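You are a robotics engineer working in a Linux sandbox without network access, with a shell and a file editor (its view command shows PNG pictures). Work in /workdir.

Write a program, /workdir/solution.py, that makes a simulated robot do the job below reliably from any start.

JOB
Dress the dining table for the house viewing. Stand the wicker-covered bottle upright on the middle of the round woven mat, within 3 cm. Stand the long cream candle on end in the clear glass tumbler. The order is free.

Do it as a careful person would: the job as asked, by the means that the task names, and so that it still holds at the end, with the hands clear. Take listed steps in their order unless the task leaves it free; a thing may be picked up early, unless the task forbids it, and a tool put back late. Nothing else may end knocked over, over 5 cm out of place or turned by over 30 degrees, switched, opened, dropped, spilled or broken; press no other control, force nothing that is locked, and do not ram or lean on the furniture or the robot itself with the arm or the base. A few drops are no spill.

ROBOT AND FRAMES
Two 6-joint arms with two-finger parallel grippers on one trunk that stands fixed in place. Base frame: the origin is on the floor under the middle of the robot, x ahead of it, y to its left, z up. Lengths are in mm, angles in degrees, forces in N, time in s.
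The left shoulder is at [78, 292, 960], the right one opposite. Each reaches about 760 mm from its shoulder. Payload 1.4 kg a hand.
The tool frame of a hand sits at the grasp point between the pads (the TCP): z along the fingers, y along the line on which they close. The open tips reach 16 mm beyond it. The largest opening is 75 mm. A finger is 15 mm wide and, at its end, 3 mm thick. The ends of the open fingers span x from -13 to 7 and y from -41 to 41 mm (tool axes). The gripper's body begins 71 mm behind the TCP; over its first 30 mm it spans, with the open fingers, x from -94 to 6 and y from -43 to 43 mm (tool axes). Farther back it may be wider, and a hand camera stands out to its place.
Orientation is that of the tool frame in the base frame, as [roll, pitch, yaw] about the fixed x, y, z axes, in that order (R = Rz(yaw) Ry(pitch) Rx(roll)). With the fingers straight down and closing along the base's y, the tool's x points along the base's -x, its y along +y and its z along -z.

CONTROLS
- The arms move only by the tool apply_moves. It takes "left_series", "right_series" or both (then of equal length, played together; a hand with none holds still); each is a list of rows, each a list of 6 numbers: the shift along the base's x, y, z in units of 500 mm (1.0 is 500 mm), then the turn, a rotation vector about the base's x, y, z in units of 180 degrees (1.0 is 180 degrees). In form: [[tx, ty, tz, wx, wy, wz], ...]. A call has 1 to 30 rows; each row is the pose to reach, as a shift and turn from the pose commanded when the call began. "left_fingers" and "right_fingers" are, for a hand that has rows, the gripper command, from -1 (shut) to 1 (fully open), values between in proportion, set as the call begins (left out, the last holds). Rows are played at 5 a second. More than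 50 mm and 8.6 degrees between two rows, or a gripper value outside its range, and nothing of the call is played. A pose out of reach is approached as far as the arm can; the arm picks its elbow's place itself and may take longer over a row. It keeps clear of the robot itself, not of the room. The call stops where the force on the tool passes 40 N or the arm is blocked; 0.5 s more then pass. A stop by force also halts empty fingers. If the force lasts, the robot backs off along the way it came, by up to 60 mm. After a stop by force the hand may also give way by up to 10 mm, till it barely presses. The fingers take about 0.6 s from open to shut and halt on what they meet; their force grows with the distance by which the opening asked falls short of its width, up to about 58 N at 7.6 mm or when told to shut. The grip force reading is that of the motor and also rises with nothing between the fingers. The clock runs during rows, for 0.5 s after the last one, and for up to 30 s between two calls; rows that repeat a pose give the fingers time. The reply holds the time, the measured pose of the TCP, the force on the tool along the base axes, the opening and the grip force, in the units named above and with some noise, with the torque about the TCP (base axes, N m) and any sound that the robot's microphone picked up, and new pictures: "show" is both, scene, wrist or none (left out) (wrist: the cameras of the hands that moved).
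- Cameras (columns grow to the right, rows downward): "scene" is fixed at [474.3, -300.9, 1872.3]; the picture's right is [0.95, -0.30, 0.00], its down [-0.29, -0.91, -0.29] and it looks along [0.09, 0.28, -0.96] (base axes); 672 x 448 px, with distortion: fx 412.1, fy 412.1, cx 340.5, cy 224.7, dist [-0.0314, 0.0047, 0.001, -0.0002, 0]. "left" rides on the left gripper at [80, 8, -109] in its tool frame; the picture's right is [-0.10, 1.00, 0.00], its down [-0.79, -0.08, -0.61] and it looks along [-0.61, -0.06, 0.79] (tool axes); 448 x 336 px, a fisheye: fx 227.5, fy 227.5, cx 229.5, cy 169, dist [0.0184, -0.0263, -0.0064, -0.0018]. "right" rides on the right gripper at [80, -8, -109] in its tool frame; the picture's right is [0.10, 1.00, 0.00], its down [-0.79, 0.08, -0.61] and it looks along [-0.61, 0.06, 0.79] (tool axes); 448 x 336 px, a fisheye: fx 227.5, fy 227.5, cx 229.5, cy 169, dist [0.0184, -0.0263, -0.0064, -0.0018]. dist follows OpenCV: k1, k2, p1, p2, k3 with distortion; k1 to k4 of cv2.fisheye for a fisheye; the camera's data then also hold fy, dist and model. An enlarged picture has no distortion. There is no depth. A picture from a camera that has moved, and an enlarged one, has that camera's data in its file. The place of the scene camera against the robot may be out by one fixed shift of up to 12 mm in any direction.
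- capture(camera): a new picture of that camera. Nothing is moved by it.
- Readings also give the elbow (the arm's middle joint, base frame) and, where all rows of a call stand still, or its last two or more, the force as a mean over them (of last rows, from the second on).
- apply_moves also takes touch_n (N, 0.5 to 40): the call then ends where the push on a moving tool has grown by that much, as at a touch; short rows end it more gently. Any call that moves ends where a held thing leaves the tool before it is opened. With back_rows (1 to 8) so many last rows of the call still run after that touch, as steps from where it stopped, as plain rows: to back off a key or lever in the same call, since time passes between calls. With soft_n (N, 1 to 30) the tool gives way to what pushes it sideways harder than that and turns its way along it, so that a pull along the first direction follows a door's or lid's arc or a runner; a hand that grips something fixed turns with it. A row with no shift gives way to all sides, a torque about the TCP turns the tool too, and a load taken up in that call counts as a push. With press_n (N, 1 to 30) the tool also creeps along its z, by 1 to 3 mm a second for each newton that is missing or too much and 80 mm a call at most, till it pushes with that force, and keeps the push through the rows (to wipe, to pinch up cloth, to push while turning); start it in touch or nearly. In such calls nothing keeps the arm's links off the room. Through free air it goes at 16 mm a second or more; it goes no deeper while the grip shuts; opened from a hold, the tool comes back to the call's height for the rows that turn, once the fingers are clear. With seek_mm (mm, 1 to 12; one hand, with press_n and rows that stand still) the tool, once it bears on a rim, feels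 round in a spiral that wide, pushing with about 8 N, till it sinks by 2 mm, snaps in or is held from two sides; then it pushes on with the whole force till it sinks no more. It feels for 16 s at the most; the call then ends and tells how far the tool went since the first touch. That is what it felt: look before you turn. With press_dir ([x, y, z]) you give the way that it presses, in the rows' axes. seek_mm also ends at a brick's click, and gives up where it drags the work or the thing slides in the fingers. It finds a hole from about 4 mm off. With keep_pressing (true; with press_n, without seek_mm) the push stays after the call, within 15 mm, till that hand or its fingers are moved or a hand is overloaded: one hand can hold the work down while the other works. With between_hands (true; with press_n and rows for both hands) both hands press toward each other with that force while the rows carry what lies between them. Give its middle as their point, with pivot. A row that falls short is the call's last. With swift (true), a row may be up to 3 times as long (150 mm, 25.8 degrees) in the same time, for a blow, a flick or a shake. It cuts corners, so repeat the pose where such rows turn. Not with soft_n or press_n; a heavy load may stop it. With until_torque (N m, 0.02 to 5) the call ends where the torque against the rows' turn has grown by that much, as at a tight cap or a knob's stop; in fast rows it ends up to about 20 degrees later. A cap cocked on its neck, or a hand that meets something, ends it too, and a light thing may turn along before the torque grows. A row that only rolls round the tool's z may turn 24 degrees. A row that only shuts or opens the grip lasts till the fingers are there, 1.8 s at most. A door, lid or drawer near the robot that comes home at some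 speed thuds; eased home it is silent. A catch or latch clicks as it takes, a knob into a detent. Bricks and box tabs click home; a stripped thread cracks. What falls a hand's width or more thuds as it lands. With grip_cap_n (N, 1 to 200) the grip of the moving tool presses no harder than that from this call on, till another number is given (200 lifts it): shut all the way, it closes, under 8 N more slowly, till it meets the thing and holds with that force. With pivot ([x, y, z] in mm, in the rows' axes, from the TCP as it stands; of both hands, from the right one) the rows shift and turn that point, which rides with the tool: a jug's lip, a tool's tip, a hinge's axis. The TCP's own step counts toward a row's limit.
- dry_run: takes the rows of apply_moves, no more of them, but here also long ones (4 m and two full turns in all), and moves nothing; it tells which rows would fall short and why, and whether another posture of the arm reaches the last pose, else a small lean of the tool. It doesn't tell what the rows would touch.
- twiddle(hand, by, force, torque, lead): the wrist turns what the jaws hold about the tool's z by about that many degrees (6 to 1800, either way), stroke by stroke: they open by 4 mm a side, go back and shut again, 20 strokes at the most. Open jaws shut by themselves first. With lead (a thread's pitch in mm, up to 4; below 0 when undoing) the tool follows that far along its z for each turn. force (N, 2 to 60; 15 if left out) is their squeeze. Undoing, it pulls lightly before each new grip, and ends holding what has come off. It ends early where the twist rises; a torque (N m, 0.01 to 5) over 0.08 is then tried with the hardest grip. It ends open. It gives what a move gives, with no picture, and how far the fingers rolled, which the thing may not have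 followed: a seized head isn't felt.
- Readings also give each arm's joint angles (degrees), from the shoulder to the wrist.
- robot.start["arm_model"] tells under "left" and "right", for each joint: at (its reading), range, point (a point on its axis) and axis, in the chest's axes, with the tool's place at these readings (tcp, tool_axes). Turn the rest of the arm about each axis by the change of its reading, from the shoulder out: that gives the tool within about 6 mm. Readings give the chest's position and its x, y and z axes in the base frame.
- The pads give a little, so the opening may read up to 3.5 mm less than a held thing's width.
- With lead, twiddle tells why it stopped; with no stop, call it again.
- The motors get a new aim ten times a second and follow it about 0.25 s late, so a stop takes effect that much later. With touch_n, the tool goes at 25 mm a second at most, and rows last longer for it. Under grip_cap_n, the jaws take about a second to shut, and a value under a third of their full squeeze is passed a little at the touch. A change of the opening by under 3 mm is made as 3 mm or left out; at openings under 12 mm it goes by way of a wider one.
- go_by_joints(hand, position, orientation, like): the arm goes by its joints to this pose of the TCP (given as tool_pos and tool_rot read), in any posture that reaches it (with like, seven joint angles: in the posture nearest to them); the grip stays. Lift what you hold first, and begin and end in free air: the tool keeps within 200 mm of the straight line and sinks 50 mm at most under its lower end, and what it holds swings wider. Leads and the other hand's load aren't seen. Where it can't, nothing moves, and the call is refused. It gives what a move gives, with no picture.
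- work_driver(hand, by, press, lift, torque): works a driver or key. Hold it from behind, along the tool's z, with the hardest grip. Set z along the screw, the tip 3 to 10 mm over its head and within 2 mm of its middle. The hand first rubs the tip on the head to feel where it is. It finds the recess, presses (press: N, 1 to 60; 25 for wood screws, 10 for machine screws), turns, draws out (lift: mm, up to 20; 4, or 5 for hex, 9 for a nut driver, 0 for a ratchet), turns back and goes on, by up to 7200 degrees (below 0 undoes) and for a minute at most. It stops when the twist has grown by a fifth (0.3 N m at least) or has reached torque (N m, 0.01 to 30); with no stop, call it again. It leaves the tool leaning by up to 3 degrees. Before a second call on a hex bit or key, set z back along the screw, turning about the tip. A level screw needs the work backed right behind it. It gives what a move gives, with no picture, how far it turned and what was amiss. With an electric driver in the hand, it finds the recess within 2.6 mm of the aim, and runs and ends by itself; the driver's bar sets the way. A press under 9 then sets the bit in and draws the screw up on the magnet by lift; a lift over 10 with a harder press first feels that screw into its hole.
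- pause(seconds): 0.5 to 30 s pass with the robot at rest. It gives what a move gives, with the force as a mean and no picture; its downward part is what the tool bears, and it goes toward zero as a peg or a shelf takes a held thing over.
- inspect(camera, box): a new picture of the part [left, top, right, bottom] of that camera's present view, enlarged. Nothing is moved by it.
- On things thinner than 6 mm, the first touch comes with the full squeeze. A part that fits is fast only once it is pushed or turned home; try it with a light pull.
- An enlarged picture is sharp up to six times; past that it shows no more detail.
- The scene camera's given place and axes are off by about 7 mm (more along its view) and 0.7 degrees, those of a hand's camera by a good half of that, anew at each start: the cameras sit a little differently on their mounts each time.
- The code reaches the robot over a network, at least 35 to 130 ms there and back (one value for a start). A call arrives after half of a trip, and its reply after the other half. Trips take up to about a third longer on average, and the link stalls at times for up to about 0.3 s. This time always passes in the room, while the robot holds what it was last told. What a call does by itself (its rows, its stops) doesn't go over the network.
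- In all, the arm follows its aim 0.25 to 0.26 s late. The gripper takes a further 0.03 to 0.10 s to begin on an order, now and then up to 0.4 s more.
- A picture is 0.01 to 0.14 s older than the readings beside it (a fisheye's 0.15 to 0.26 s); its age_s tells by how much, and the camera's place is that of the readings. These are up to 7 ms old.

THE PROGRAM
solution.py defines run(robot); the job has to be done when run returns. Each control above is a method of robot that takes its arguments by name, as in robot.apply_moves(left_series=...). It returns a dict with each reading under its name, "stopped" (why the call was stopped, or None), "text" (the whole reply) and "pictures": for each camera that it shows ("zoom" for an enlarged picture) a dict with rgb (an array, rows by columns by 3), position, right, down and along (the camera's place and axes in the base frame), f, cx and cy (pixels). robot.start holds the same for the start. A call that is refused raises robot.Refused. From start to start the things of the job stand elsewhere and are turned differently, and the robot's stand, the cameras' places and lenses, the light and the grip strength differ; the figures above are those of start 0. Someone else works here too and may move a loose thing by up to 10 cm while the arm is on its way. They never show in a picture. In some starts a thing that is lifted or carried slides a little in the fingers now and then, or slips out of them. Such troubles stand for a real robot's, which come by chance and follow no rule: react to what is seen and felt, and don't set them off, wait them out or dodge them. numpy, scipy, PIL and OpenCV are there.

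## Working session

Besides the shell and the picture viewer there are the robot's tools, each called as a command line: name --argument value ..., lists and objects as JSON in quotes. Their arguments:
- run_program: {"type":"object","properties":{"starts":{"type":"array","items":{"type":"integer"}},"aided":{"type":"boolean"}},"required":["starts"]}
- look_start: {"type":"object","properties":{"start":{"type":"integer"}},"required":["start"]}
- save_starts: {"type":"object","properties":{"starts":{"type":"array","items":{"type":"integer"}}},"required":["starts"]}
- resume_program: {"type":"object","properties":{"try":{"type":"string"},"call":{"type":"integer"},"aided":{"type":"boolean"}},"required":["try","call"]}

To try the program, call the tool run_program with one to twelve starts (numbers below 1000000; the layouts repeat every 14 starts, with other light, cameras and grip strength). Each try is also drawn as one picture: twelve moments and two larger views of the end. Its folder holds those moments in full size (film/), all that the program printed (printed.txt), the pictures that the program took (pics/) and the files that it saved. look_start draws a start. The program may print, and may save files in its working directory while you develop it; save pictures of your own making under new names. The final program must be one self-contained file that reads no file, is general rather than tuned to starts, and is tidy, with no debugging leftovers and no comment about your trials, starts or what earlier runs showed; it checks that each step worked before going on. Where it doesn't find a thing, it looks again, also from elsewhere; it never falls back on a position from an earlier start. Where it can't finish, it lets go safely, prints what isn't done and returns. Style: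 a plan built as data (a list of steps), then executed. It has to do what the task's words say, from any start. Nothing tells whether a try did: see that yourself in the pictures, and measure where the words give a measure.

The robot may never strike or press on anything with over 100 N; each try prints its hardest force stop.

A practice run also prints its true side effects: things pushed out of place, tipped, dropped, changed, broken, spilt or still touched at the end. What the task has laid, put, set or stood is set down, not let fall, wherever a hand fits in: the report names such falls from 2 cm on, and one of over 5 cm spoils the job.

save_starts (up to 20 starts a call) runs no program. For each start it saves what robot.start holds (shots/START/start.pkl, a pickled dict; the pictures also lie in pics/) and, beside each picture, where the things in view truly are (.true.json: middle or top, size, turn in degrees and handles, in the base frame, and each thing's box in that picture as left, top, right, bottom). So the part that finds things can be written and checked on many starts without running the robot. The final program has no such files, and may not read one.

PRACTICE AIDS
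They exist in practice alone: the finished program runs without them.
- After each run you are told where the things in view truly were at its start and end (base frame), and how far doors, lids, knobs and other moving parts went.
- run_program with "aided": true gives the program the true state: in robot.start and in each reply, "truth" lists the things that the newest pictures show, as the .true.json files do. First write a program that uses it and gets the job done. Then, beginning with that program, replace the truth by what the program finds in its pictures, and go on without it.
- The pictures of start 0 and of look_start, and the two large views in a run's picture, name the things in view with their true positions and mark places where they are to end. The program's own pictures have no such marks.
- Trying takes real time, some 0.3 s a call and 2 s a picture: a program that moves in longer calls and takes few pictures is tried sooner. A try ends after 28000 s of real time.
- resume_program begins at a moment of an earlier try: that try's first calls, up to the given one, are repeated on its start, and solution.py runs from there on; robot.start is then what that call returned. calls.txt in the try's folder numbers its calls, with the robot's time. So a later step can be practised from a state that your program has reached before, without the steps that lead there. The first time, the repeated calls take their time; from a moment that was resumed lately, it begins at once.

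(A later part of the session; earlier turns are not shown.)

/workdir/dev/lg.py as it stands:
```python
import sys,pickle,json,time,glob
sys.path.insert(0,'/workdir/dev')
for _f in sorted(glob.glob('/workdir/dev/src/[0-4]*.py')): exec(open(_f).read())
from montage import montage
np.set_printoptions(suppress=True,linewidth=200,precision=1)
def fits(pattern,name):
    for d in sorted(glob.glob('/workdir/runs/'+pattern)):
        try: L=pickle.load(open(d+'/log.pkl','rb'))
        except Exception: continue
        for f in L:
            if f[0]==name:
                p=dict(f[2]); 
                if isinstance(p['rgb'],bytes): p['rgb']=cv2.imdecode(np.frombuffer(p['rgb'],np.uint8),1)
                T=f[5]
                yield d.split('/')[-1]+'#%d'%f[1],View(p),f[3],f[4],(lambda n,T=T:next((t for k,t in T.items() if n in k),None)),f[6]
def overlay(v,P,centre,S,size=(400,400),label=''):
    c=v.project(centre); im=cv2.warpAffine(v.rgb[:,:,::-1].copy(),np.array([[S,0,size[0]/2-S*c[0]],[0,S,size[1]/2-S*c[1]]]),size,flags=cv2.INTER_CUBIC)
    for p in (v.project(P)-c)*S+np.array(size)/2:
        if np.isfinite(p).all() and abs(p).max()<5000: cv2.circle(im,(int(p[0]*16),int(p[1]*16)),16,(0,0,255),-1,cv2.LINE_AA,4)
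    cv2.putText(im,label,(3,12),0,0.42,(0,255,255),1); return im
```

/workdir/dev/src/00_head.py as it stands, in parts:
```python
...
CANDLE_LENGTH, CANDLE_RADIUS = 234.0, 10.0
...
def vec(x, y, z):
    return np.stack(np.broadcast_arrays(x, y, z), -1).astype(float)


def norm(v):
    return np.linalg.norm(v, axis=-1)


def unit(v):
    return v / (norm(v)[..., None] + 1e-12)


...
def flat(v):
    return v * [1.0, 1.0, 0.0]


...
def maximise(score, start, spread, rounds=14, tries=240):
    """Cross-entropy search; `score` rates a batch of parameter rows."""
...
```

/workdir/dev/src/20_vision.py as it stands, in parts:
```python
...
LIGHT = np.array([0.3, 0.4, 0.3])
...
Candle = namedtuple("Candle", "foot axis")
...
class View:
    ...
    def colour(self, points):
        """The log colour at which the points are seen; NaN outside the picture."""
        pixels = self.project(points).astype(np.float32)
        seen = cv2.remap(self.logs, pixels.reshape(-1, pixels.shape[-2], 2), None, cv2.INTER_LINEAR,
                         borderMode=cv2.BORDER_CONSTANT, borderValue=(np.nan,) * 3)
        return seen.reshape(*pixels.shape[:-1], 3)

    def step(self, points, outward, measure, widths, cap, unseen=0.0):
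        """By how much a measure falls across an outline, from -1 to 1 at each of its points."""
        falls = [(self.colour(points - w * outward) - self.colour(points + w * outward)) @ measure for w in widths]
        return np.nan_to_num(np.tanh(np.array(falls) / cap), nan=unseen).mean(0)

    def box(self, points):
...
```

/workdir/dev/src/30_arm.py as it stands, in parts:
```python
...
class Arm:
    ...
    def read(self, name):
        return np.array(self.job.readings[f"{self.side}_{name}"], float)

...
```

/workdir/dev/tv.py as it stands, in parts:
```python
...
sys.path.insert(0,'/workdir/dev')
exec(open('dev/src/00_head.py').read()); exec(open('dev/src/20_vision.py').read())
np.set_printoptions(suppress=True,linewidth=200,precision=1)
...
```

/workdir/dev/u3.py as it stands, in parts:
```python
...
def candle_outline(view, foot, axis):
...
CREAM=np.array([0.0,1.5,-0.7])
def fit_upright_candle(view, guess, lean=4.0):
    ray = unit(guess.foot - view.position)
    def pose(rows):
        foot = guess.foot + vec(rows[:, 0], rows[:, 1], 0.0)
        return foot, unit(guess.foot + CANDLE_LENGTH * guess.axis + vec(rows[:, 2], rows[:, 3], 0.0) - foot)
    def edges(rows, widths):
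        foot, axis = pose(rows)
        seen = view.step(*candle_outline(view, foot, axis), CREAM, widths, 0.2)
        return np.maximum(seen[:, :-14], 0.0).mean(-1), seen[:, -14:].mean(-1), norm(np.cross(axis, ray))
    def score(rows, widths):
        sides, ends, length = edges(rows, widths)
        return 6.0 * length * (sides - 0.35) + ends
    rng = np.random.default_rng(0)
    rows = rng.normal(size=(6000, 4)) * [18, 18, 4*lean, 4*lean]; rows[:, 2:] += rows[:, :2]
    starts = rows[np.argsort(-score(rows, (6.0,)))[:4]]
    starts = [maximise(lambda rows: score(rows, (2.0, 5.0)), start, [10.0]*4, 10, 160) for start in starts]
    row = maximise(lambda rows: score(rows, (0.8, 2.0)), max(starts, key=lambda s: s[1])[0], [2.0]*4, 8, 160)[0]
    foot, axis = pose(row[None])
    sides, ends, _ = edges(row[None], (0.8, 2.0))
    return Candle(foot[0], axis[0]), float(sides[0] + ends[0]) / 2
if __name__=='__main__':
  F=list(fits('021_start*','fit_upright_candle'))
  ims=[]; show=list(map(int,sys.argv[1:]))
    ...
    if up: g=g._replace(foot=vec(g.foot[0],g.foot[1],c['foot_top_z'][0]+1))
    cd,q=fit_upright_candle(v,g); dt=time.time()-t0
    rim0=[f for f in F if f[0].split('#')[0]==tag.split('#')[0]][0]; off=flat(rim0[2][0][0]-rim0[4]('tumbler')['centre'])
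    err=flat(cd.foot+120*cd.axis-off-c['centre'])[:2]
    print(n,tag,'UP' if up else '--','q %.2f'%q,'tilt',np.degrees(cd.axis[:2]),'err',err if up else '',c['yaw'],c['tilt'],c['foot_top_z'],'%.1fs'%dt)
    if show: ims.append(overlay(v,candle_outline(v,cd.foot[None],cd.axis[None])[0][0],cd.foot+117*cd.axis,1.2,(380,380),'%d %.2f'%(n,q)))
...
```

```bash
cd /workdir; python - <<'EOF'
s=open('dev/u3.py').read()
a=s.index('def fit_upright_candle'); b=s.index("if __name__")
s=s[:a]+'''def fit_upright_candle(view, guess, lean=3.0):
    ray = unit(guess.foot - view.position)
    def pose(rows):
        foot = guess.foot + vec(rows[:, 0], rows[:, 1], 0.0)
        return foot, unit(guess.foot + CANDLE_LENGTH * guess.axis + vec(rows[:, 2], rows[:, 3], 0.0) - foot)
    def score(rows, widths):
        foot, axis = pose(rows)
        seen = view.step(*candle_outline(view, foot, axis), CREAM, widths, 0.2)
        sides, ends = np.maximum(seen[:, :-14], 0.0).mean(-1), seen[:, -14:].mean(-1)
        return (1.0 + 5.0 * norm(np.cross(axis, ray))) * (sides - 0.35) + ends - 0.02 * np.square(np.degrees(norm(flat(axis))) / lean)
    rng = np.random.default_rng(0)
    rows = rng.normal(size=(6000, 4)) * [18, 18, 4*lean, 4*lean]; rows[:, 2:] += rows[:, :2]
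    fits=[]
    for start in rows[np.argsort(-score(rows, (6.0,)))[:24:4]]:
        start = maximise(lambda rows: score(rows, (2.0, 5.0)), start, [8.0]*4, 8, 160)[0]
        fits.append(maximise(lambda rows: score(rows, (0.8, 2.0)), start, [3.0]*4, 8, 120))
    row = max(fits, key=lambda s: s[1])[0]
    foot, axis = pose(row[None])
    seen = view.step(*candle_outline(view, foot, axis), CREAM, (0.8,2.0), 0.2)[0]
    tip=foot[0]+(CANDLE_LENGTH+np.linspace(-2,4,4))[:,None]*axis[0]
    global WICK
    side=unit(np.cross(axis[0],ray))
    pts=tip[:,None]+np.linspace(-2,2,9)[:,None]*side
    WICK=float((view.colour(foot[0]+np.array([[210.],[220.]])*axis[0])@LIGHT).max()-np.nanmin(view.colour(pts)@LIGHT))
    return Candle(foot[0], axis[0]), float(seen[:-14].mean() + seen[-14:].mean()) / 2
'''+s[b:]
s=s.replace("'%.1fs'%dt","'%.1fs'%dt,'wick %.2f'%WICK").replace("fit_upright_candle(v,g)","fit_upright_candle(v,g,3.0 if rd.get('left_opening',75)<30 else 18.0)")
open('dev/u3.py','w').write(s)
EOF
python dev/u3.py > /tmp/o.txt; grep UP /tmp/o.txt | sed 's/021_start//' | cut -c1-130; grep -e '--' /tmp/o.txt | awk '{print $5"/"$NF}' | sort -n | tail -12 | tr '\n' ' '
```

```text
16 12#76 UP q 0.77 tilt [-1.2 -1.4] err [0.6 2.9] -140.0 90 [894.0, 1136.0] 0.6s wick 1.13
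17 12#80 UP q 0.75 tilt [-1.1 -1.1] err [1.2 2.9] -142.0 91 [895.0, 1138.0] 0.6s wick 1.24
18 12#117 UP q 0.92 tilt [-3.6 -0.2] err [0.3 0.4] -171.0 93 [761.0, 1004.0] 0.6s wick 1.27
19 12#130 UP q 0.89 tilt [-7.4 -1.3] err [-0.5  2.7] -174.0 96 [761.0, 1004.0] 0.4s wick 1.08
20 12#144 UP q 0.90 tilt [-15.6  -1. ] err [-2.1  3.7] -179.0 103 [760.0, 999.0] 0.4s wick 1.08
22 12#194 UP q 0.80 tilt [-3.5 -2.4] err [1.6 2.2] -148.0 92 [897.0, 1140.0] 0.4s wick 1.12
23 12#198 UP q 0.83 tilt [-5.  -3.2] err [1.3 3. ] -148.0 92 [899.0, 1142.0] 0.4s wick 1.27
24 12#236 UP q 0.91 tilt [-7.  -2.1] err [-0.4  1.9] -163.0 95 [761.0, 1004.0] 0.4s wick 1.10
25 12#250 UP q 0.89 tilt [-12.6  -2.6] err [-0.3  2.5] -168.0 99 [760.0, 1002.0] 0.4s wick 1.23
26 12#266 UP q 0.86 tilt [-23.6  -2.9] err [-1.3  2.4] -172.0 107 [759.0, 991.0] 0.4s wick 1.63
28 12#313 UP q 0.49 tilt [-8.9 13. ] err [-7.7 28.5] -172.0 95 [900.0, 1143.0] 0.4s wick 0.03
29 12#317 UP q 0.84 tilt [-9.5 -0.3] err [1.3 3.8] -172.0 99 [903.0, 1145.0] 0.4s wick 1.34
30 12#321 UP q 0.85 tilt [-18.7  -1.4] err [1.4 4.4] -172.0 107 [912.0, 1149.0] 0.5s wick 1.08
31 12#351 UP q 0.53 tilt [  0.5 -21.7] err [198.2  90.1] -8.0 71 [946.0, 1182.0] 0.6s wick 0.02
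32 12#369 UP q 0.53 tilt [  0.6 -21.7] err [198.3  89.4] -9.0 71 [948.0, 1183.0] 0.4s wick 0.03
35 2#78 UP q 0.70 tilt [1.3 0. ] err [3.6 2.6] -135.0 90 [909.0, 1150.0] 0.5s wick 1.27
36 2#82 UP q 0.72 tilt [1.1 0.3] err [3.7 2.6] -151.0 91 [908.0, 1150.0] 0.6s wick 1.23
37 2#122 UP q 0.84 tilt [-0.6 -0.9] err [1.6 2.4] -161.0 92 [761.0, 1004.0] 0.6s wick 1.39
38 2#137 UP q 0.84 tilt [-4.5 -1.1] err [0.2 3.7] -174.0 96 [761.0, 1004.0] 0.5s wick 1.41
39 2#150 UP q 0.84 tilt [-11.7  -0. ] err [1.  2.9] -177.0 101 [760.0, 1002.0] 0.4s wick 1.27
41 2#199 UP q 0.71 tilt [2.2 0.6] err [3.3 3.8] -90.0 90 [907.0, 1149.0] 0.4s wick 1.24
42 2#203 UP q 0.71 tilt [1.6 1. ] err [3.  3.7] -110.0 90 [907.0, 1149.0] 0.5s wick 1.39
43 2#243 UP q 0.82 tilt [-0.3 -0.7] err [0.6 4.4] -164.0 93 [761.0, 1004.0] 0.4s wick 1.13
44 2#257 UP q 0.86 tilt [-4.8 -2.4] err [-0.3  5.5] -167.0 98 [761.0, 1004.0] 0.4s wick 1.11
45 2#271 UP q 0.86 tilt [-15.7  -2.2] err [0.5 4.8] -170.0 107 [760.0, 998.0] 0.4s wick 1.15
54 20#31 UP q 0.86 tilt [-1.2 -1.8] err [1.5 0.5] -139.0 89 [901.0, 1143.0] 0.5s wick 1.27
55 20#35 UP q 0.86 tilt [-0.1 -0.8] err [1.7 1. ] -140.0 90 [899.0, 1141.0] 0.6s wick 1.06
56 20#75 UP q 0.91 tilt [-2.5 -1.6] err [ 1.7 -1.4] -161.0 90 [762.0, 1004.0] 0.6s wick 1.22
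57 20#83 UP q 0.97 tilt [-0.3  1.1] err [ 1.  -1.3] 121.0 92 [761.0, 1003.0] 0.4s wick 0.65
58 20#100 UP q 0.97 tilt [-0.3  1.1] err [ 1.  -1.3] 121.0 92 [761.0, 1003.0] 0.4s wick 0.65
62 31#89 UP q 0.81 tilt [5.5 0.5] err [0.2 3.2] -3.0 86 [869.0, 1112.0] 0.4s wick 1.24
63 31#93 UP q 0.80 tilt [0.9 0.6] err [-0.6  2.7] -70.0 90 [871.0, 1112.0] 0.4s wick 1.32
64 31#125 UP q 0.78 tilt [-1.7 -1.4] err [1.2 1.6] -142.0 92 [761.0, 1004.0] 0.5s wick 1.49
65 31#140 UP q 0.63 tilt [-7.3  0. ] err [-2.6 12.1] -141.0 94 [761.0, 1004.0] 0.4s wick 0.00
66 31#154 UP q 0.89 tilt [-10.2  -8. ] err [0.8 3.5] -142.0 97 [760.0, 1001.0] 0.4s wick 1.50
77 5#131 UP q 0.89 tilt [-0.2 -0. ] err [0.5 0.4] 169.0 91 [909.0, 1150.0] 0.4s wick 1.30
78 5#135 UP q 0.88 tilt [-0.8  0.4] err [0.8 0.8] 160.0 91 [908.0, 1150.0] 0.4s wick 1.24
79 5#175 UP q 0.93 tilt [-2.8  0.2] err [1.3 0.5] 167.0 93 [761.0, 1004.0] 0.6s wick 1.15
80 5#190 UP q 0.94 tilt [-8.9  1.6] err [1.7 0.5] 167.0 97 [761.0, 1004.0] 0.5s wick 1.39
81 5#206 UP q 0.92 tilt [-19.6   3.7] err [0.9 1.2] 168.0 104 [760.0, 997.0] 0.5s wick 1.25
83 5#260 UP q 0.89 tilt [ 0.3 -1.2] err [1.1 1.1] -125.0 90 [904.0, 1146.0] 0.6s wick 1.22
84 5#264 UP q 0.88 tilt [ 0.5 -0.8] err [1.2 0.2] -137.0 90 [905.0, 1146.0] 0.6s wick 1.27
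85 5#303 UP q 0.93 tilt [-1.2 -0.8] err [2.1 0.1] -177.0 91 [761.0, 1004.0] 0.6s wick 1.17
86 5#311 UP q 0.95 tilt [-0.1  0.9] err [2.4 0. ] 131.0 92 [761.0, 1003.0] 0.6s wick 1.01
87 5#333 UP q 0.95 tilt [-0.1  0.9] err [2.4 0. ] 131.0 92 [761.0, 1003.0] 0.5s wick 1.00
89 55#28 UP q 0.72 tilt [-0.8 -5.5] err [ -4.6 -16.6] 75.0 90 [857.0, 1099.0] 0.5s wick 0.03
90 55#32 UP q 0.79 tilt [2.8 3. ] err [5.  0.2] 82.0 90 [858.0, 1100.0] 0.4s wick 1.24
91 55#61 UP q 0.79 tilt [0.2 0.7] err [4.1 1. ] 158.0 92 [761.0, 1003.0] 0.4s wick 1.29
92 55#76 UP q 0.81 tilt [-3.5  0.5] err [3.5 1.3] 173.0 96 [761.0, 1004.0] 0.4s wick 1.30
93 55#90 UP q 0.87 tilt [-11.3   0.3] err [2.5 0.3] 177.0 103 [761.0, 1002.0] 0.4s wick 1.40
95 55#140 UP q 0.75 tilt [3.2 2.2] err [ 5.5 -0.1] 75.0 91 [854.0, 1096.0] 0.4s wick 1.20
96 55#144 UP q 0.80 tilt [3.6 3.5] err [ 4.9 -0.6] 73.0 91 [852.0, 1095.0] 0.4s wick 1.26
97 55#173 UP q 0.80 tilt [3.4 3.9] err [ 3.9 -0.5] 76.0 91 [790.0, 1033.0] 0.4s wick 1.27
98 55#187 UP q 0.80 tilt [3.5 4.1] err [ 4.2 -0.7] 75.0 91 [789.0, 1032.0] 0.5s wick 1.23
100 55#248 UP q 0.79 tilt [3.4 2.9] err [ 4.7 -0.5] 72.0 91 [861.0, 1104.0] 0.6s wick 1.30
101 55#252 UP q 0.83 tilt [3.5 4.1] err [ 4.7 -0.3] 74.0 91 [860.0, 1102.0] 0.5s wick 1.33
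102 55#281 UP q 0.81 tilt [1.4 2.4] err [3.3 0.1] 106.0 92 [761.0, 1004.0] 0.5s wick 1.30
103 55#297 UP q 0.82 tilt [-1.4  3. ] err [3.4 0.2] 134.0 95 [761.0, 1004.0] 0.4s wick 1.32
104 55#309 UP q 0.83 tilt [-5.6  6.6] err [3.3 0.8] 136.0 100 [761.0, 1003.0] 0.4s wick 1.35
106 55#357 UP q 0.79 tilt [3.4 2.8] err [ 5.2 -0.3] 72.0 91 [860.0, 1102.0] 0.4s wick 1.42
107 55#361 UP q 0.84 tilt [3.5 4. ] err [ 4.2 -0. ] 74.0 91 [858.0, 1101.0] 0.4s wick 1.30
108 55#390 UP q 0.81 tilt [1.4 2.4] err [3.5 0.3] 107.0 92 [761.0, 1004.0] 0.4s wick 1.32
109 55#406 UP q 0.84 tilt [-1.4  3. ] err [3.8 0.7] 135.0 95 [761.0, 1004.0] 0.4s wick 1.41
110 55#420 UP q 0.84 tilt [-5.8  6.3] err [3.3 0.4] 139.0 100 [761.0, 1003.0] 0.5s wick 1.26
119 7#77 UP q 0.69 tilt [2.2 0. ] err [-2.7  2.3] -38.0 90 [881.0, 1123.0] 0.4s wick 1.16
120 7#81 UP q 0.68 tilt [2.4 0.5] err [-2.1  3.3] -30.0 89 [880.0, 1122.0] 0.4s wick 1.24
121 7#114 UP q 0.76 tilt [0.3 0.1] err [-0.4  4.7] -72.0 91 [762.0, 1004.0] 0.4s wick 1.16
122 7#122 UP q 0.94 tilt [-0.9  0.4] err [0.6 3.9] -130.0 92 [761.0, 1003.0] 0.5s wick 1.16
123 7#140 UP q 0.95 tilt [-0.9  0.5] err [0.6 3.8] -130.0 92 [761.0, 1003.0] 0.4s wick 1.10
124 7#157 UP q 0.94 tilt [-0.9  0.5] err [0.6 3.9] -130.0 92 [761.0, 1003.0] 0.4s wick 1.26
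126 93#35 UP q 0.81 tilt [ 3.9 -2.1] err [ 5.2 -3.4] -17.0 88 [903.0, 1145.0] 0.4s wick 1.47
127 93#40 UP q 0.77 tilt [ 1.7 -1.1] err [ 5.  -2.8] 171.0 90 [909.0, 1151.0] 0.4s wick 1.43
128 93#80 UP q 0.82 tilt [-0.2 -0.4] err [ 4.9 -1.9] 154.0 92 [761.0, 1003.0] 0.4s wick 1.38
129 93#95 UP q 0.88 tilt [-4.   0.5] err [ 4.5 -1.9] 162.0 95 [761.0, 1004.0] 0.4s wick 1.45
130 93#112 UP q 0.92 tilt [-11.    3.7] err [ 3.9 -1.3] 159.0 102 [760.0, 1002.0] 0.6s wick 1.34
132 93#165 UP q 0.77 tilt [ 4.  -2.6] err [ 4.3 -3.7] -23.0 88 [899.0, 1142.0] 0.5s wick 1.40
133 93#169 UP q 0.77 tilt [ 1.9 -2.1] err [ 4.1 -4.2] -45.0 89 [901.0, 1142.0] 0.4s wick 1.51
134 93#209 UP q 0.81 tilt [-0.6 -1.5] err [ 3.2 -2.3] 171.0 91 [761.0, 1004.0] 0.4s wick 1.33
135 93#217 UP q 0.93 tilt [ 0.8 -0.3] err [ 3.9 -2.9] 118.0 92 [761.0, 1003.0] 0.6s wick 1.28
136 93#236 UP q 0.93 tilt [ 0.8 -0.3] err [ 3.9 -2.9] 118.0 92 [761.0, 1003.0] 0.6s wick 1.36
0.59/0.08 0.60/-0.00 0.61/0.02 0.61/0.02 0.61/0.06 0.63/0.05 0.65/0.04 0.65/0.06 0.65/0.07 0.65/0.07 0.65/0.09 0.65/0.10 
```

```bash
cd /workdir; python - <<'EOF'
s=open('dev/u3.py').read()
a=s.index('def fit_upright_candle'); b=s.index("if __name__")
s=s[:a]+'''def fit_upright_candle(view, guess, lean=3.0):
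    """A candle on end whose foot's height is known; its dark wick proves the fit."""
    ray = unit(guess - view.position)

    def pose(rows):
        foot = guess + vec(rows[:, 0], rows[:, 1], 0.0)
        return foot, unit(guess + vec(rows[:, 2], rows[:, 3], CANDLE_LENGTH) - foot)

    def score(rows, widths, care):
        foot, axis = pose(rows)
        edges = view.step(*candle_outline(view, foot, axis), CREAM, widths, 0.2)
        sides, ends = np.maximum(edges[:, :-14], 0.0).mean(-1), edges[:, -14:].mean(-1)
        return ((1.0 + 5.0 * norm(np.cross(axis, ray))) * (sides - 0.35) + care * ends
                - 0.02 * np.square(np.degrees(norm(flat(axis))) / lean))

    rows = np.random.default_rng(0).normal(size=(6000, 4)) * [18.0, 18.0, 4.0 * lean, 4.0 * lean]
    rows[:, 2:] += rows[:, :2]
    fits = []
    for row in rows[np.argsort(-score(rows, (6.0,), 0.2))[:24:3]]:
        row = maximise(lambda rows: score(rows, (2.0, 5.0), 0.3), row, [8.0] * 4, 8, 160)[0]
        row = maximise(lambda rows: score(rows, (0.8, 2.0), 1.0), row, [3.0] * 4, 8, 120)[0]
        foot, axis = pose(row[None])
        edges = view.step(*candle_outline(view, foot, axis), CREAM, (0.8, 2.0), 0.2)[0]
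        tip = foot + (CANDLE_LENGTH + np.linspace(-2.0, 4.0, 4))[:, None, None] * axis
        wick = view.colour(tip + np.linspace(-2.0, 2.0, 9)[:, None] * unit(np.cross(axis, ray))) @ LIGHT
        wax = view.colour(foot + np.array([[205.0], [220.0]]) * axis) @ LIGHT
        dark = np.nan_to_num(wax.max() - wick.min())
        fits.append((Candle(foot[0], axis[0]), (edges[:-14].mean() + edges[-14:].mean()) / 2 * np.clip(dark / 0.5, 0, 1)))
    global WICK; WICK=sum(f[1]>max(f[1] for f in fits)-0.03 for f in fits)
    return max(fits, key=lambda fit: fit[1])
'''+s[b:]
s=s.replace("fit_upright_candle(v,g,","fit_upright_candle(v,g.foot,")
open('dev/u3.py','w').write(s)
EOF
python dev/u3.py > /tmp/o.txt; grep UP /tmp/o.txt | sed 's/021_start//' | awk '{ if ($NF<7 || $5<0.7) print }' | cut -c1-130; grep -e '--' /tmp/o.txt | awk '{print $5"/"$1}' | sort -n | tail -12 | tr '\n' ' '; python dev/u3.py 16 36 55 57 64 89 120 122 127 135 26 81 >/dev/null
```

```text
16 12#76 UP q 0.77 tilt [-1.2 -1.4] err [0.6 2.9] -140.0 90 [894.0, 1136.0] 0.5s wick 6.00
17 12#80 UP q 0.75 tilt [-1.1 -1.1] err [1.2 3. ] -142.0 91 [895.0, 1138.0] 0.5s wick 6.00
18 12#117 UP q 0.73 tilt [-6.   5.8] err [  5.1 -10.9] -171.0 93 [761.0, 1004.0] 0.5s wick 4.00
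19 12#130 UP q 0.88 tilt [-7.5 -1.4] err [-0.3  2.7] -174.0 96 [761.0, 1004.0] 0.5s wick 5.00
20 12#144 UP q 0.79 tilt [-17.    0.6] err [0.4 1.4] -179.0 103 [760.0, 999.0] 0.5s wick 5.00
22 12#194 UP q 0.80 tilt [-3.5 -2.4] err [1.6 2.2] -148.0 92 [897.0, 1140.0] 0.6s wick 4.00
23 12#198 UP q 0.83 tilt [-5.1 -3.2] err [1.3 3. ] -148.0 92 [899.0, 1142.0] 0.6s wick 5.00
25 12#250 UP q 0.90 tilt [-12.6  -2.6] err [-0.2  2.5] -168.0 99 [760.0, 1002.0] 0.5s wick 6.00
26 12#266 UP q 0.89 tilt [-21.4  -4.5] err [-4.6  3.8] -172.0 107 [759.0, 991.0] 0.5s wick 6.00
28 12#313 UP q 0.63 tilt [-4.8  1.8] err [0.4 6. ] -172.0 95 [900.0, 1143.0] 0.6s wick 1.00
29 12#317 UP q 0.84 tilt [-9.5 -0.3] err [1.3 3.8] -172.0 99 [903.0, 1145.0] 0.5s wick 1.00
30 12#321 UP q 0.85 tilt [-18.7  -1.3] err [1.4 4.4] -172.0 107 [912.0, 1149.0] 0.5s wick 5.00
31 12#351 UP q 0.03 tilt [  0.4 -21.4] err [198.6  90.2] -8.0 71 [946.0, 1182.0] 0.5s wick 8.00
32 12#369 UP q 0.07 tilt [  8.3 -17.9] err [203.1  90.7] -9.0 71 [948.0, 1183.0] 0.5s wick 1.00
35 2#78 UP q 0.70 tilt [1.3 0.1] err [3.6 2.6] -135.0 90 [909.0, 1150.0] 0.5s wick 4.00
37 2#122 UP q 0.84 tilt [-0.6 -0.9] err [1.6 2.5] -161.0 92 [761.0, 1004.0] 0.5s wick 3.00
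38 2#137 UP q 0.86 tilt [-4.7 -1.1] err [-0.2  3.9] -174.0 96 [761.0, 1004.0] 0.5s wick 3.00
39 2#150 UP q 0.84 tilt [-11.7   0. ] err [1.  2.9] -177.0 101 [760.0, 1002.0] 0.5s wick 4.00
43 2#243 UP q 0.81 tilt [-0.2 -0.7] err [0.5 4.5] -164.0 93 [761.0, 1004.0] 0.5s wick 2.00
44 2#257 UP q 0.79 tilt [-6.  -0.5] err [1.8 1.9] -167.0 98 [761.0, 1004.0] 0.5s wick 5.00
54 20#31 UP q 0.64 tilt [-2.6  8.9] err [-14.6  25.8] -139.0 89 [901.0, 1143.0] 0.5s wick 5.00
55 20#35 UP q 0.65 tilt [-2.7  9.7] err [-14.   26.3] -140.0 90 [899.0, 1141.0] 0.5s wick 4.00
56 20#75 UP q 0.91 tilt [-2.5 -1.5] err [ 1.7 -1.4] -161.0 90 [762.0, 1004.0] 0.5s wick 1.00
57 20#83 UP q 0.97 tilt [-0.3  1.1] err [ 1.1 -1.2] 121.0 92 [761.0, 1003.0] 0.5s wick 4.00
58 20#100 UP q 0.97 tilt [-0.3  1.1] err [ 1.1 -1.3] 121.0 92 [761.0, 1003.0] 0.5s wick 4.00
64 31#125 UP q 0.79 tilt [-1.7 -1.5] err [1.2 1.7] -142.0 92 [761.0, 1004.0] 0.5s wick 6.00
65 31#140 UP q 0.82 tilt [-5.7 -4.6] err [0.6 3.1] -141.0 94 [761.0, 1004.0] 0.5s wick 4.00
66 31#154 UP q 0.19 tilt [  3.9 -14.2] err [ 12.3 -53.8] -142.0 97 [760.0, 1001.0] 0.5s wick 5.00
78 5#135 UP q 0.89 tilt [-0.8  0.3] err [0.8 0.7] 160.0 91 [908.0, 1150.0] 0.5s wick 6.00
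79 5#175 UP q 0.93 tilt [-2.8  0.2] err [1.3 0.4] 167.0 93 [761.0, 1004.0] 0.5s wick 6.00
80 5#190 UP q 0.94 tilt [-8.9  1.6] err [1.6 0.6] 167.0 97 [761.0, 1004.0] 0.5s wick 3.00
81 5#206 UP q 0.92 tilt [-19.6   3.6] err [0.8 1.3] 168.0 104 [760.0, 997.0] 0.5s wick 5.00
89 55#28 UP q 0.76 tilt [3.3 3. ] err [ 4.5 -0.2] 75.0 90 [857.0, 1099.0] 0.5s wick 2.00
90 55#32 UP q 0.79 tilt [2.8 3.1] err [4.8 0.1] 82.0 90 [858.0, 1100.0] 0.5s wick 2.00
91 55#61 UP q 0.79 tilt [0.2 0.8] err [4.1 0.9] 158.0 92 [761.0, 1003.0] 0.7s wick 2.00
92 55#76 UP q 0.81 tilt [-3.5  0.5] err [3.5 1.3] 173.0 96 [761.0, 1004.0] 0.7s wick 5.00
93 55#90 UP q 0.27 tilt [21.  -7.3] err [-25.7  10.7] 177.0 103 [761.0, 1002.0] 0.8s wick 2.00
95 55#140 UP q 0.76 tilt [3.1 2.2] err [ 5.5 -0. ] 75.0 91 [854.0, 1096.0] 0.8s wick 5.00
96 55#144 UP q 0.80 tilt [3.6 3.5] err [ 4.9 -0.6] 73.0 91 [852.0, 1095.0] 0.5s wick 4.00
97 55#173 UP q 0.80 tilt [3.4 3.9] err [ 3.9 -0.5] 76.0 91 [790.0, 1033.0] 0.6s wick 5.00
98 55#187 UP q 0.80 tilt [3.5 4.1] err [ 4.2 -0.7] 75.0 91 [789.0, 1032.0] 0.5s wick 5.00
100 55#248 UP q 0.79 tilt [3.3 2.8] err [ 4.8 -0.3] 72.0 91 [861.0, 1104.0] 0.7s wick 4.00
101 55#252 UP q 0.83 tilt [3.5 4.1] err [ 4.6 -0.4] 74.0 91 [860.0, 1102.0] 0.8s wick 5.00
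102 55#281 UP q 0.81 tilt [1.4 2.4] err [3.3 0.1] 106.0 92 [761.0, 1004.0] 0.7s wick 3.00
104 55#309 UP q 0.84 tilt [-5.3  6.5] err [3.6 0.5] 136.0 100 [761.0, 1003.0] 0.8s wick 1.00
106 55#357 UP q 0.79 tilt [3.4 2.8] err [ 5.2 -0.3] 72.0 91 [860.0, 1102.0] 0.7s wick 4.00
107 55#361 UP q 0.84 tilt [3.4 3.9] err [ 4.1 -0.1] 74.0 91 [858.0, 1101.0] 0.7s wick 4.00
108 55#390 UP q 0.82 tilt [1.5 2.4] err [3.5 0.3] 107.0 92 [761.0, 1004.0] 0.7s wick 2.00
109 55#406 UP q 0.84 tilt [-1.4  3. ] err [3.8 0.6] 135.0 95 [761.0, 1004.0] 0.7s wick 4.00
110 55#420 UP q 0.84 tilt [-5.8  6.4] err [3.3 0.4] 139.0 100 [761.0, 1003.0] 0.6s wick 3.00
119 7#77 UP q 0.72 tilt [1.9 0.3] err [-3.1  3.4] -38.0 90 [881.0, 1123.0] 0.5s wick 2.00
120 7#81 UP q 0.68 tilt [2.4 0.4] err [-2.1  3.3] -30.0 89 [880.0, 1122.0] 0.5s wick 3.00
121 7#114 UP q 0.78 tilt [ 0.3 -0.2] err [-0.4  3.8] -72.0 91 [762.0, 1004.0] 0.5s wick 6.00
126 93#35 UP q 0.81 tilt [ 3.9 -2.1] err [ 5.2 -3.4] -17.0 88 [903.0, 1145.0] 0.5s wick 3.00
127 93#40 UP q 0.77 tilt [ 1.6 -1.1] err [ 5.1 -2.8] 171.0 90 [909.0, 1151.0] 0.5s wick 5.00
129 93#95 UP q 0.88 tilt [-4.   0.5] err [ 4.5 -1.9] 162.0 95 [761.0, 1004.0] 0.6s wick 4.00
130 93#112 UP q 0.92 tilt [-11.    3.8] err [ 3.9 -1.2] 159.0 102 [760.0, 1002.0] 0.7s wick 3.00
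134 93#209 UP q 0.81 tilt [-0.7 -1.5] err [ 3.2 -2.3] 171.0 91 [761.0, 1004.0] 0.6s wick 6.00
0.14/69 0.14/70 0.15/8 0.18/99 0.20/5 0.23/1 0.30/125 0.33/94 0.37/105 0.37/114 0.37/115 0.37/116 
```

View /workdir/dev/m1.png

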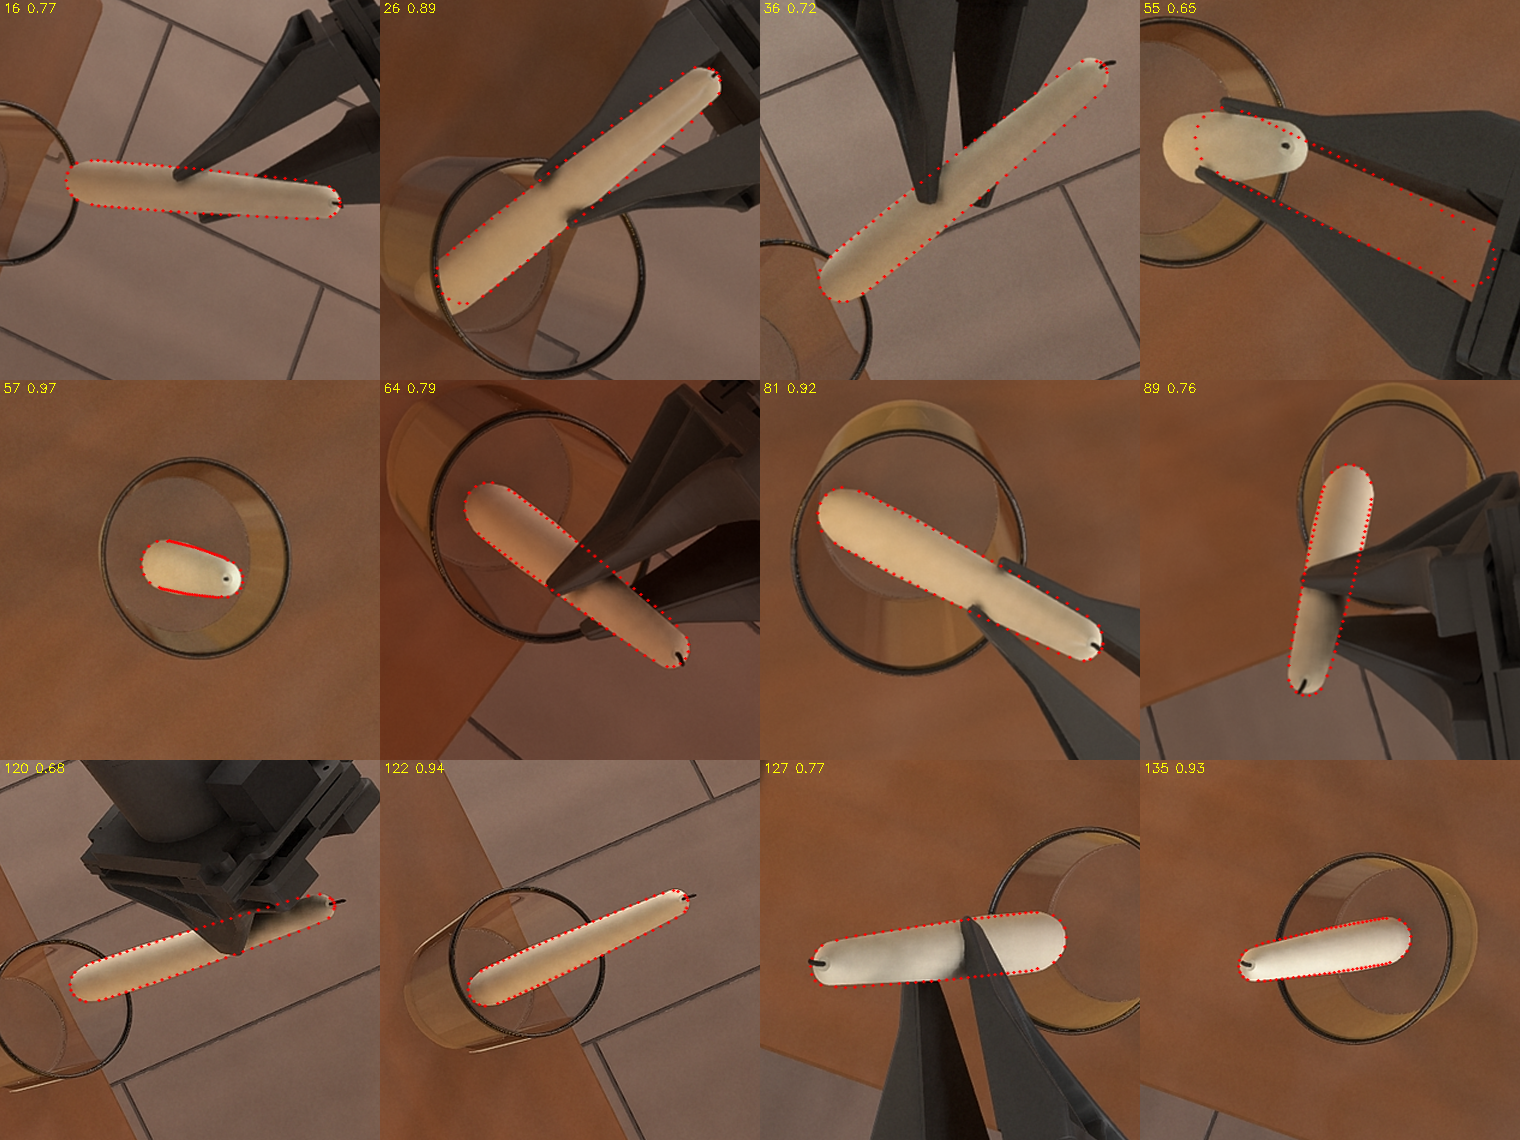

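```bash
cd /workdir; python - <<'EOF'
s=open('dev/src/20_vision.py').read()
s=s.replace('''    def step(self, points, outward, measure, widths, cap, unseen=0.0):
        """By how much a measure falls across an outline, from -1 to 1 at each of its points."""
        falls = [(self.colour(points - w * outward) - self.colour(points + w * outward)) @ measure for w in widths]
        return np.nan_to_num(np.tanh(np.array(falls) / cap), nan=unseen).mean(0)
''','''    def step(self, points, outward, measure, widths, cap, unseen=0.0, least=-np.inf):
        """By how much a measure falls across an outline, from -1 to 1 at each of its points."""
        inside, outside = (np.maximum([self.colour(points + sign * w * outward) @ measure for w in widths], least)
                           for sign in (-1, 1))
        return np.nan_to_num(np.tanh((inside - outside) / cap), nan=unseen).mean(0)
''')
open('dev/src/20_vision.py','w').write(s)
s=open('dev/u3.py').read()
a=s.index('def fit_upright_candle'); b=s.index("if __name__")
s=s[:a]+'''def fit_upright_candle(view, guess, lean=3.0):
    """A candle on end whose foot's height is known; its dark wick proves the fit."""
    ray, backdrop = unit(guess - view.position), np.median(view.logs @ CREAM) - 0.1

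    def pose(rows):
        foot = guess + vec(rows[:, 0], rows[:, 1], 0.0)
        return foot, unit(guess + vec(rows[:, 2], rows[:, 3], CANDLE_LENGTH) - foot)

    def sides_and_ends(foot, axis, widths):
        edges = view.step(*candle_outline(view, foot, axis), CREAM, widths, 0.2, least=backdrop)
        return np.maximum(edges[:, :-14], 0.0).mean(-1), edges[:, -14:].mean(-1)

    def score(rows, widths, care):
        foot, axis = pose(rows)
        sides, ends = sides_and_ends(foot, axis, widths)
        return ((1.0 + 5.0 * norm(np.cross(axis, ray))) * (sides - 0.3) + care * ends
                - 0.02 * np.square(np.degrees(norm(flat(axis))) / lean))

    rows = np.random.default_rng(0).normal(size=(6000, 4)) * [18.0, 18.0, 4.0 * lean, 4.0 * lean]
    rows[:, 2:] += rows[:, :2]
    rows, fits = rows[np.argsort(-score(rows, (6.0,), 0.2))], []
    for _ in range(10):
        row = maximise(lambda rows: score(rows, (2.0, 5.0), 0.5), rows[0], [7.0] * 4, 8, 160)[0]
        row = maximise(lambda rows: score(rows, (0.8, 2.0), 1.0), row, [3.0] * 4, 8, 120)[0]
        rows = rows[np.minimum(norm(rows - rows[0]), norm(rows - row)) > 14.0]
        foot, axis = pose(row[None])
        tip = foot + (CANDLE_LENGTH + np.linspace(-4.0, 3.0, 8))[:, None, None] * axis
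        across = view.colour(tip + np.linspace(-4.5, 4.5, 19)[:, None] * unit(np.cross(axis, ray))) @ LIGHT
        wick = np.nan_to_num(np.minimum(across[:, :4].max(1), across[:, -4:].max(1)) - across[:, 4:-4].min(1)).max()
        fits.append((Candle(foot[0], axis[0]), np.mean(sides_and_ends(foot, axis, (0.8, 2.0))) * min(wick / 0.5, 1.0)))
    global WICK; WICK=sum(f[1]>max(f[1] for f in fits)-0.03 for f in fits)
    return max(fits, key=lambda fit: fit[1])
'''+s[b:]
open('dev/u3.py','w').write(s)
EOF
python dev/u3.py > /tmp/o.txt; grep UP /tmp/o.txt | sed 's/021_start//' | awk '{ if ($NF<4 || $5<0.7) print }' | cut -c1-130; grep -e '--' /tmp/o.txt | awk '{print $5"/"$1}' | sort -n | tail -12 | tr '\n' ' '
```

```text
18 12#117 UP q 0.89 tilt [-3.5 -0.1] err [0.3 0.8] -171.0 93 [761.0, 1004.0] 0.7s wick 1.00
28 12#313 UP q 0.02 tilt [-10.6  17.1] err [-11.   37.2] -172.0 95 [900.0, 1143.0] 0.7s wick 5.00
29 12#317 UP q 0.74 tilt [-9.3 -0.3] err [1.6 3.7] -172.0 99 [903.0, 1145.0] 0.8s wick 2.00
30 12#321 UP q 0.56 tilt [-22.5   2.9] err [ 7.4 -0.3] -172.0 107 [912.0, 1149.0] 0.7s wick 1.00
31 12#351 UP q 0.06 tilt [ -0.2 -23.9] err [195.2  85.4] -8.0 71 [946.0, 1182.0] 0.7s wick 1.00
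32 12#369 UP q 0.06 tilt [ -0.1 -23.9] err [195.2  84.4] -9.0 71 [948.0, 1183.0] 0.7s wick 2.00
35 2#78 UP q 0.68 tilt [ 1.2 -0. ] err [3.5 2.7] -135.0 90 [909.0, 1150.0] 0.7s wick 8.00
37 2#122 UP q 0.80 tilt [-0.4 -1. ] err [1.6 2.5] -161.0 92 [761.0, 1004.0] 0.9s wick 3.00
42 2#203 UP q 0.69 tilt [1.9 0.8] err [3.2 3.6] -110.0 90 [907.0, 1149.0] 0.9s wick 10.00
44 2#257 UP q 0.81 tilt [-4.6 -2.5] err [-0.1  5.6] -167.0 98 [761.0, 1004.0] 0.7s wick 1.00
65 31#140 UP q 0.81 tilt [-5.4 -4.8] err [0.8 3. ] -141.0 94 [761.0, 1004.0] 0.7s wick 2.00
66 31#154 UP q 0.85 tilt [-10.2  -8. ] err [0.7 3.6] -142.0 97 [760.0, 1001.0] 0.7s wick 2.00
89 55#28 UP q 0.76 tilt [3.3 3. ] err [ 4.6 -0.1] 75.0 90 [857.0, 1099.0] 0.6s wick 3.00
90 55#32 UP q 0.78 tilt [2.8 3. ] err [4.9 0. ] 82.0 90 [858.0, 1100.0] 0.6s wick 3.00
93 55#90 UP q 0.87 tilt [-11.2   0.4] err [2.5 0.6] 177.0 103 [761.0, 1002.0] 0.6s wick 2.00
97 55#173 UP q 0.81 tilt [3.5 4. ] err [ 4.  -0.5] 76.0 91 [790.0, 1033.0] 0.6s wick 3.00
119 7#77 UP q 0.70 tilt [2.1 0.2] err [-2.8  3.3] -38.0 90 [881.0, 1123.0] 0.6s wick 3.00
120 7#81 UP q 0.67 tilt [2.3 0.3] err [-2.1  3.3] -30.0 89 [880.0, 1122.0] 0.6s wick 2.00
130 93#112 UP q 0.93 tilt [-11.    3.7] err [ 4.  -1.2] 159.0 102 [760.0, 1002.0] 0.6s wick 2.00
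0.31/116 0.31/94 0.33/113 0.34/112 0.36/111 0.38/125 0.38/88 0.39/131 0.39/82 0.40/76 0.42/74 0.42/75 
```

```bash
cd /workdir; python dev/u3.py 28 29 30 18 74 76 131 88 >/dev/null
```

```text
(no output)
```

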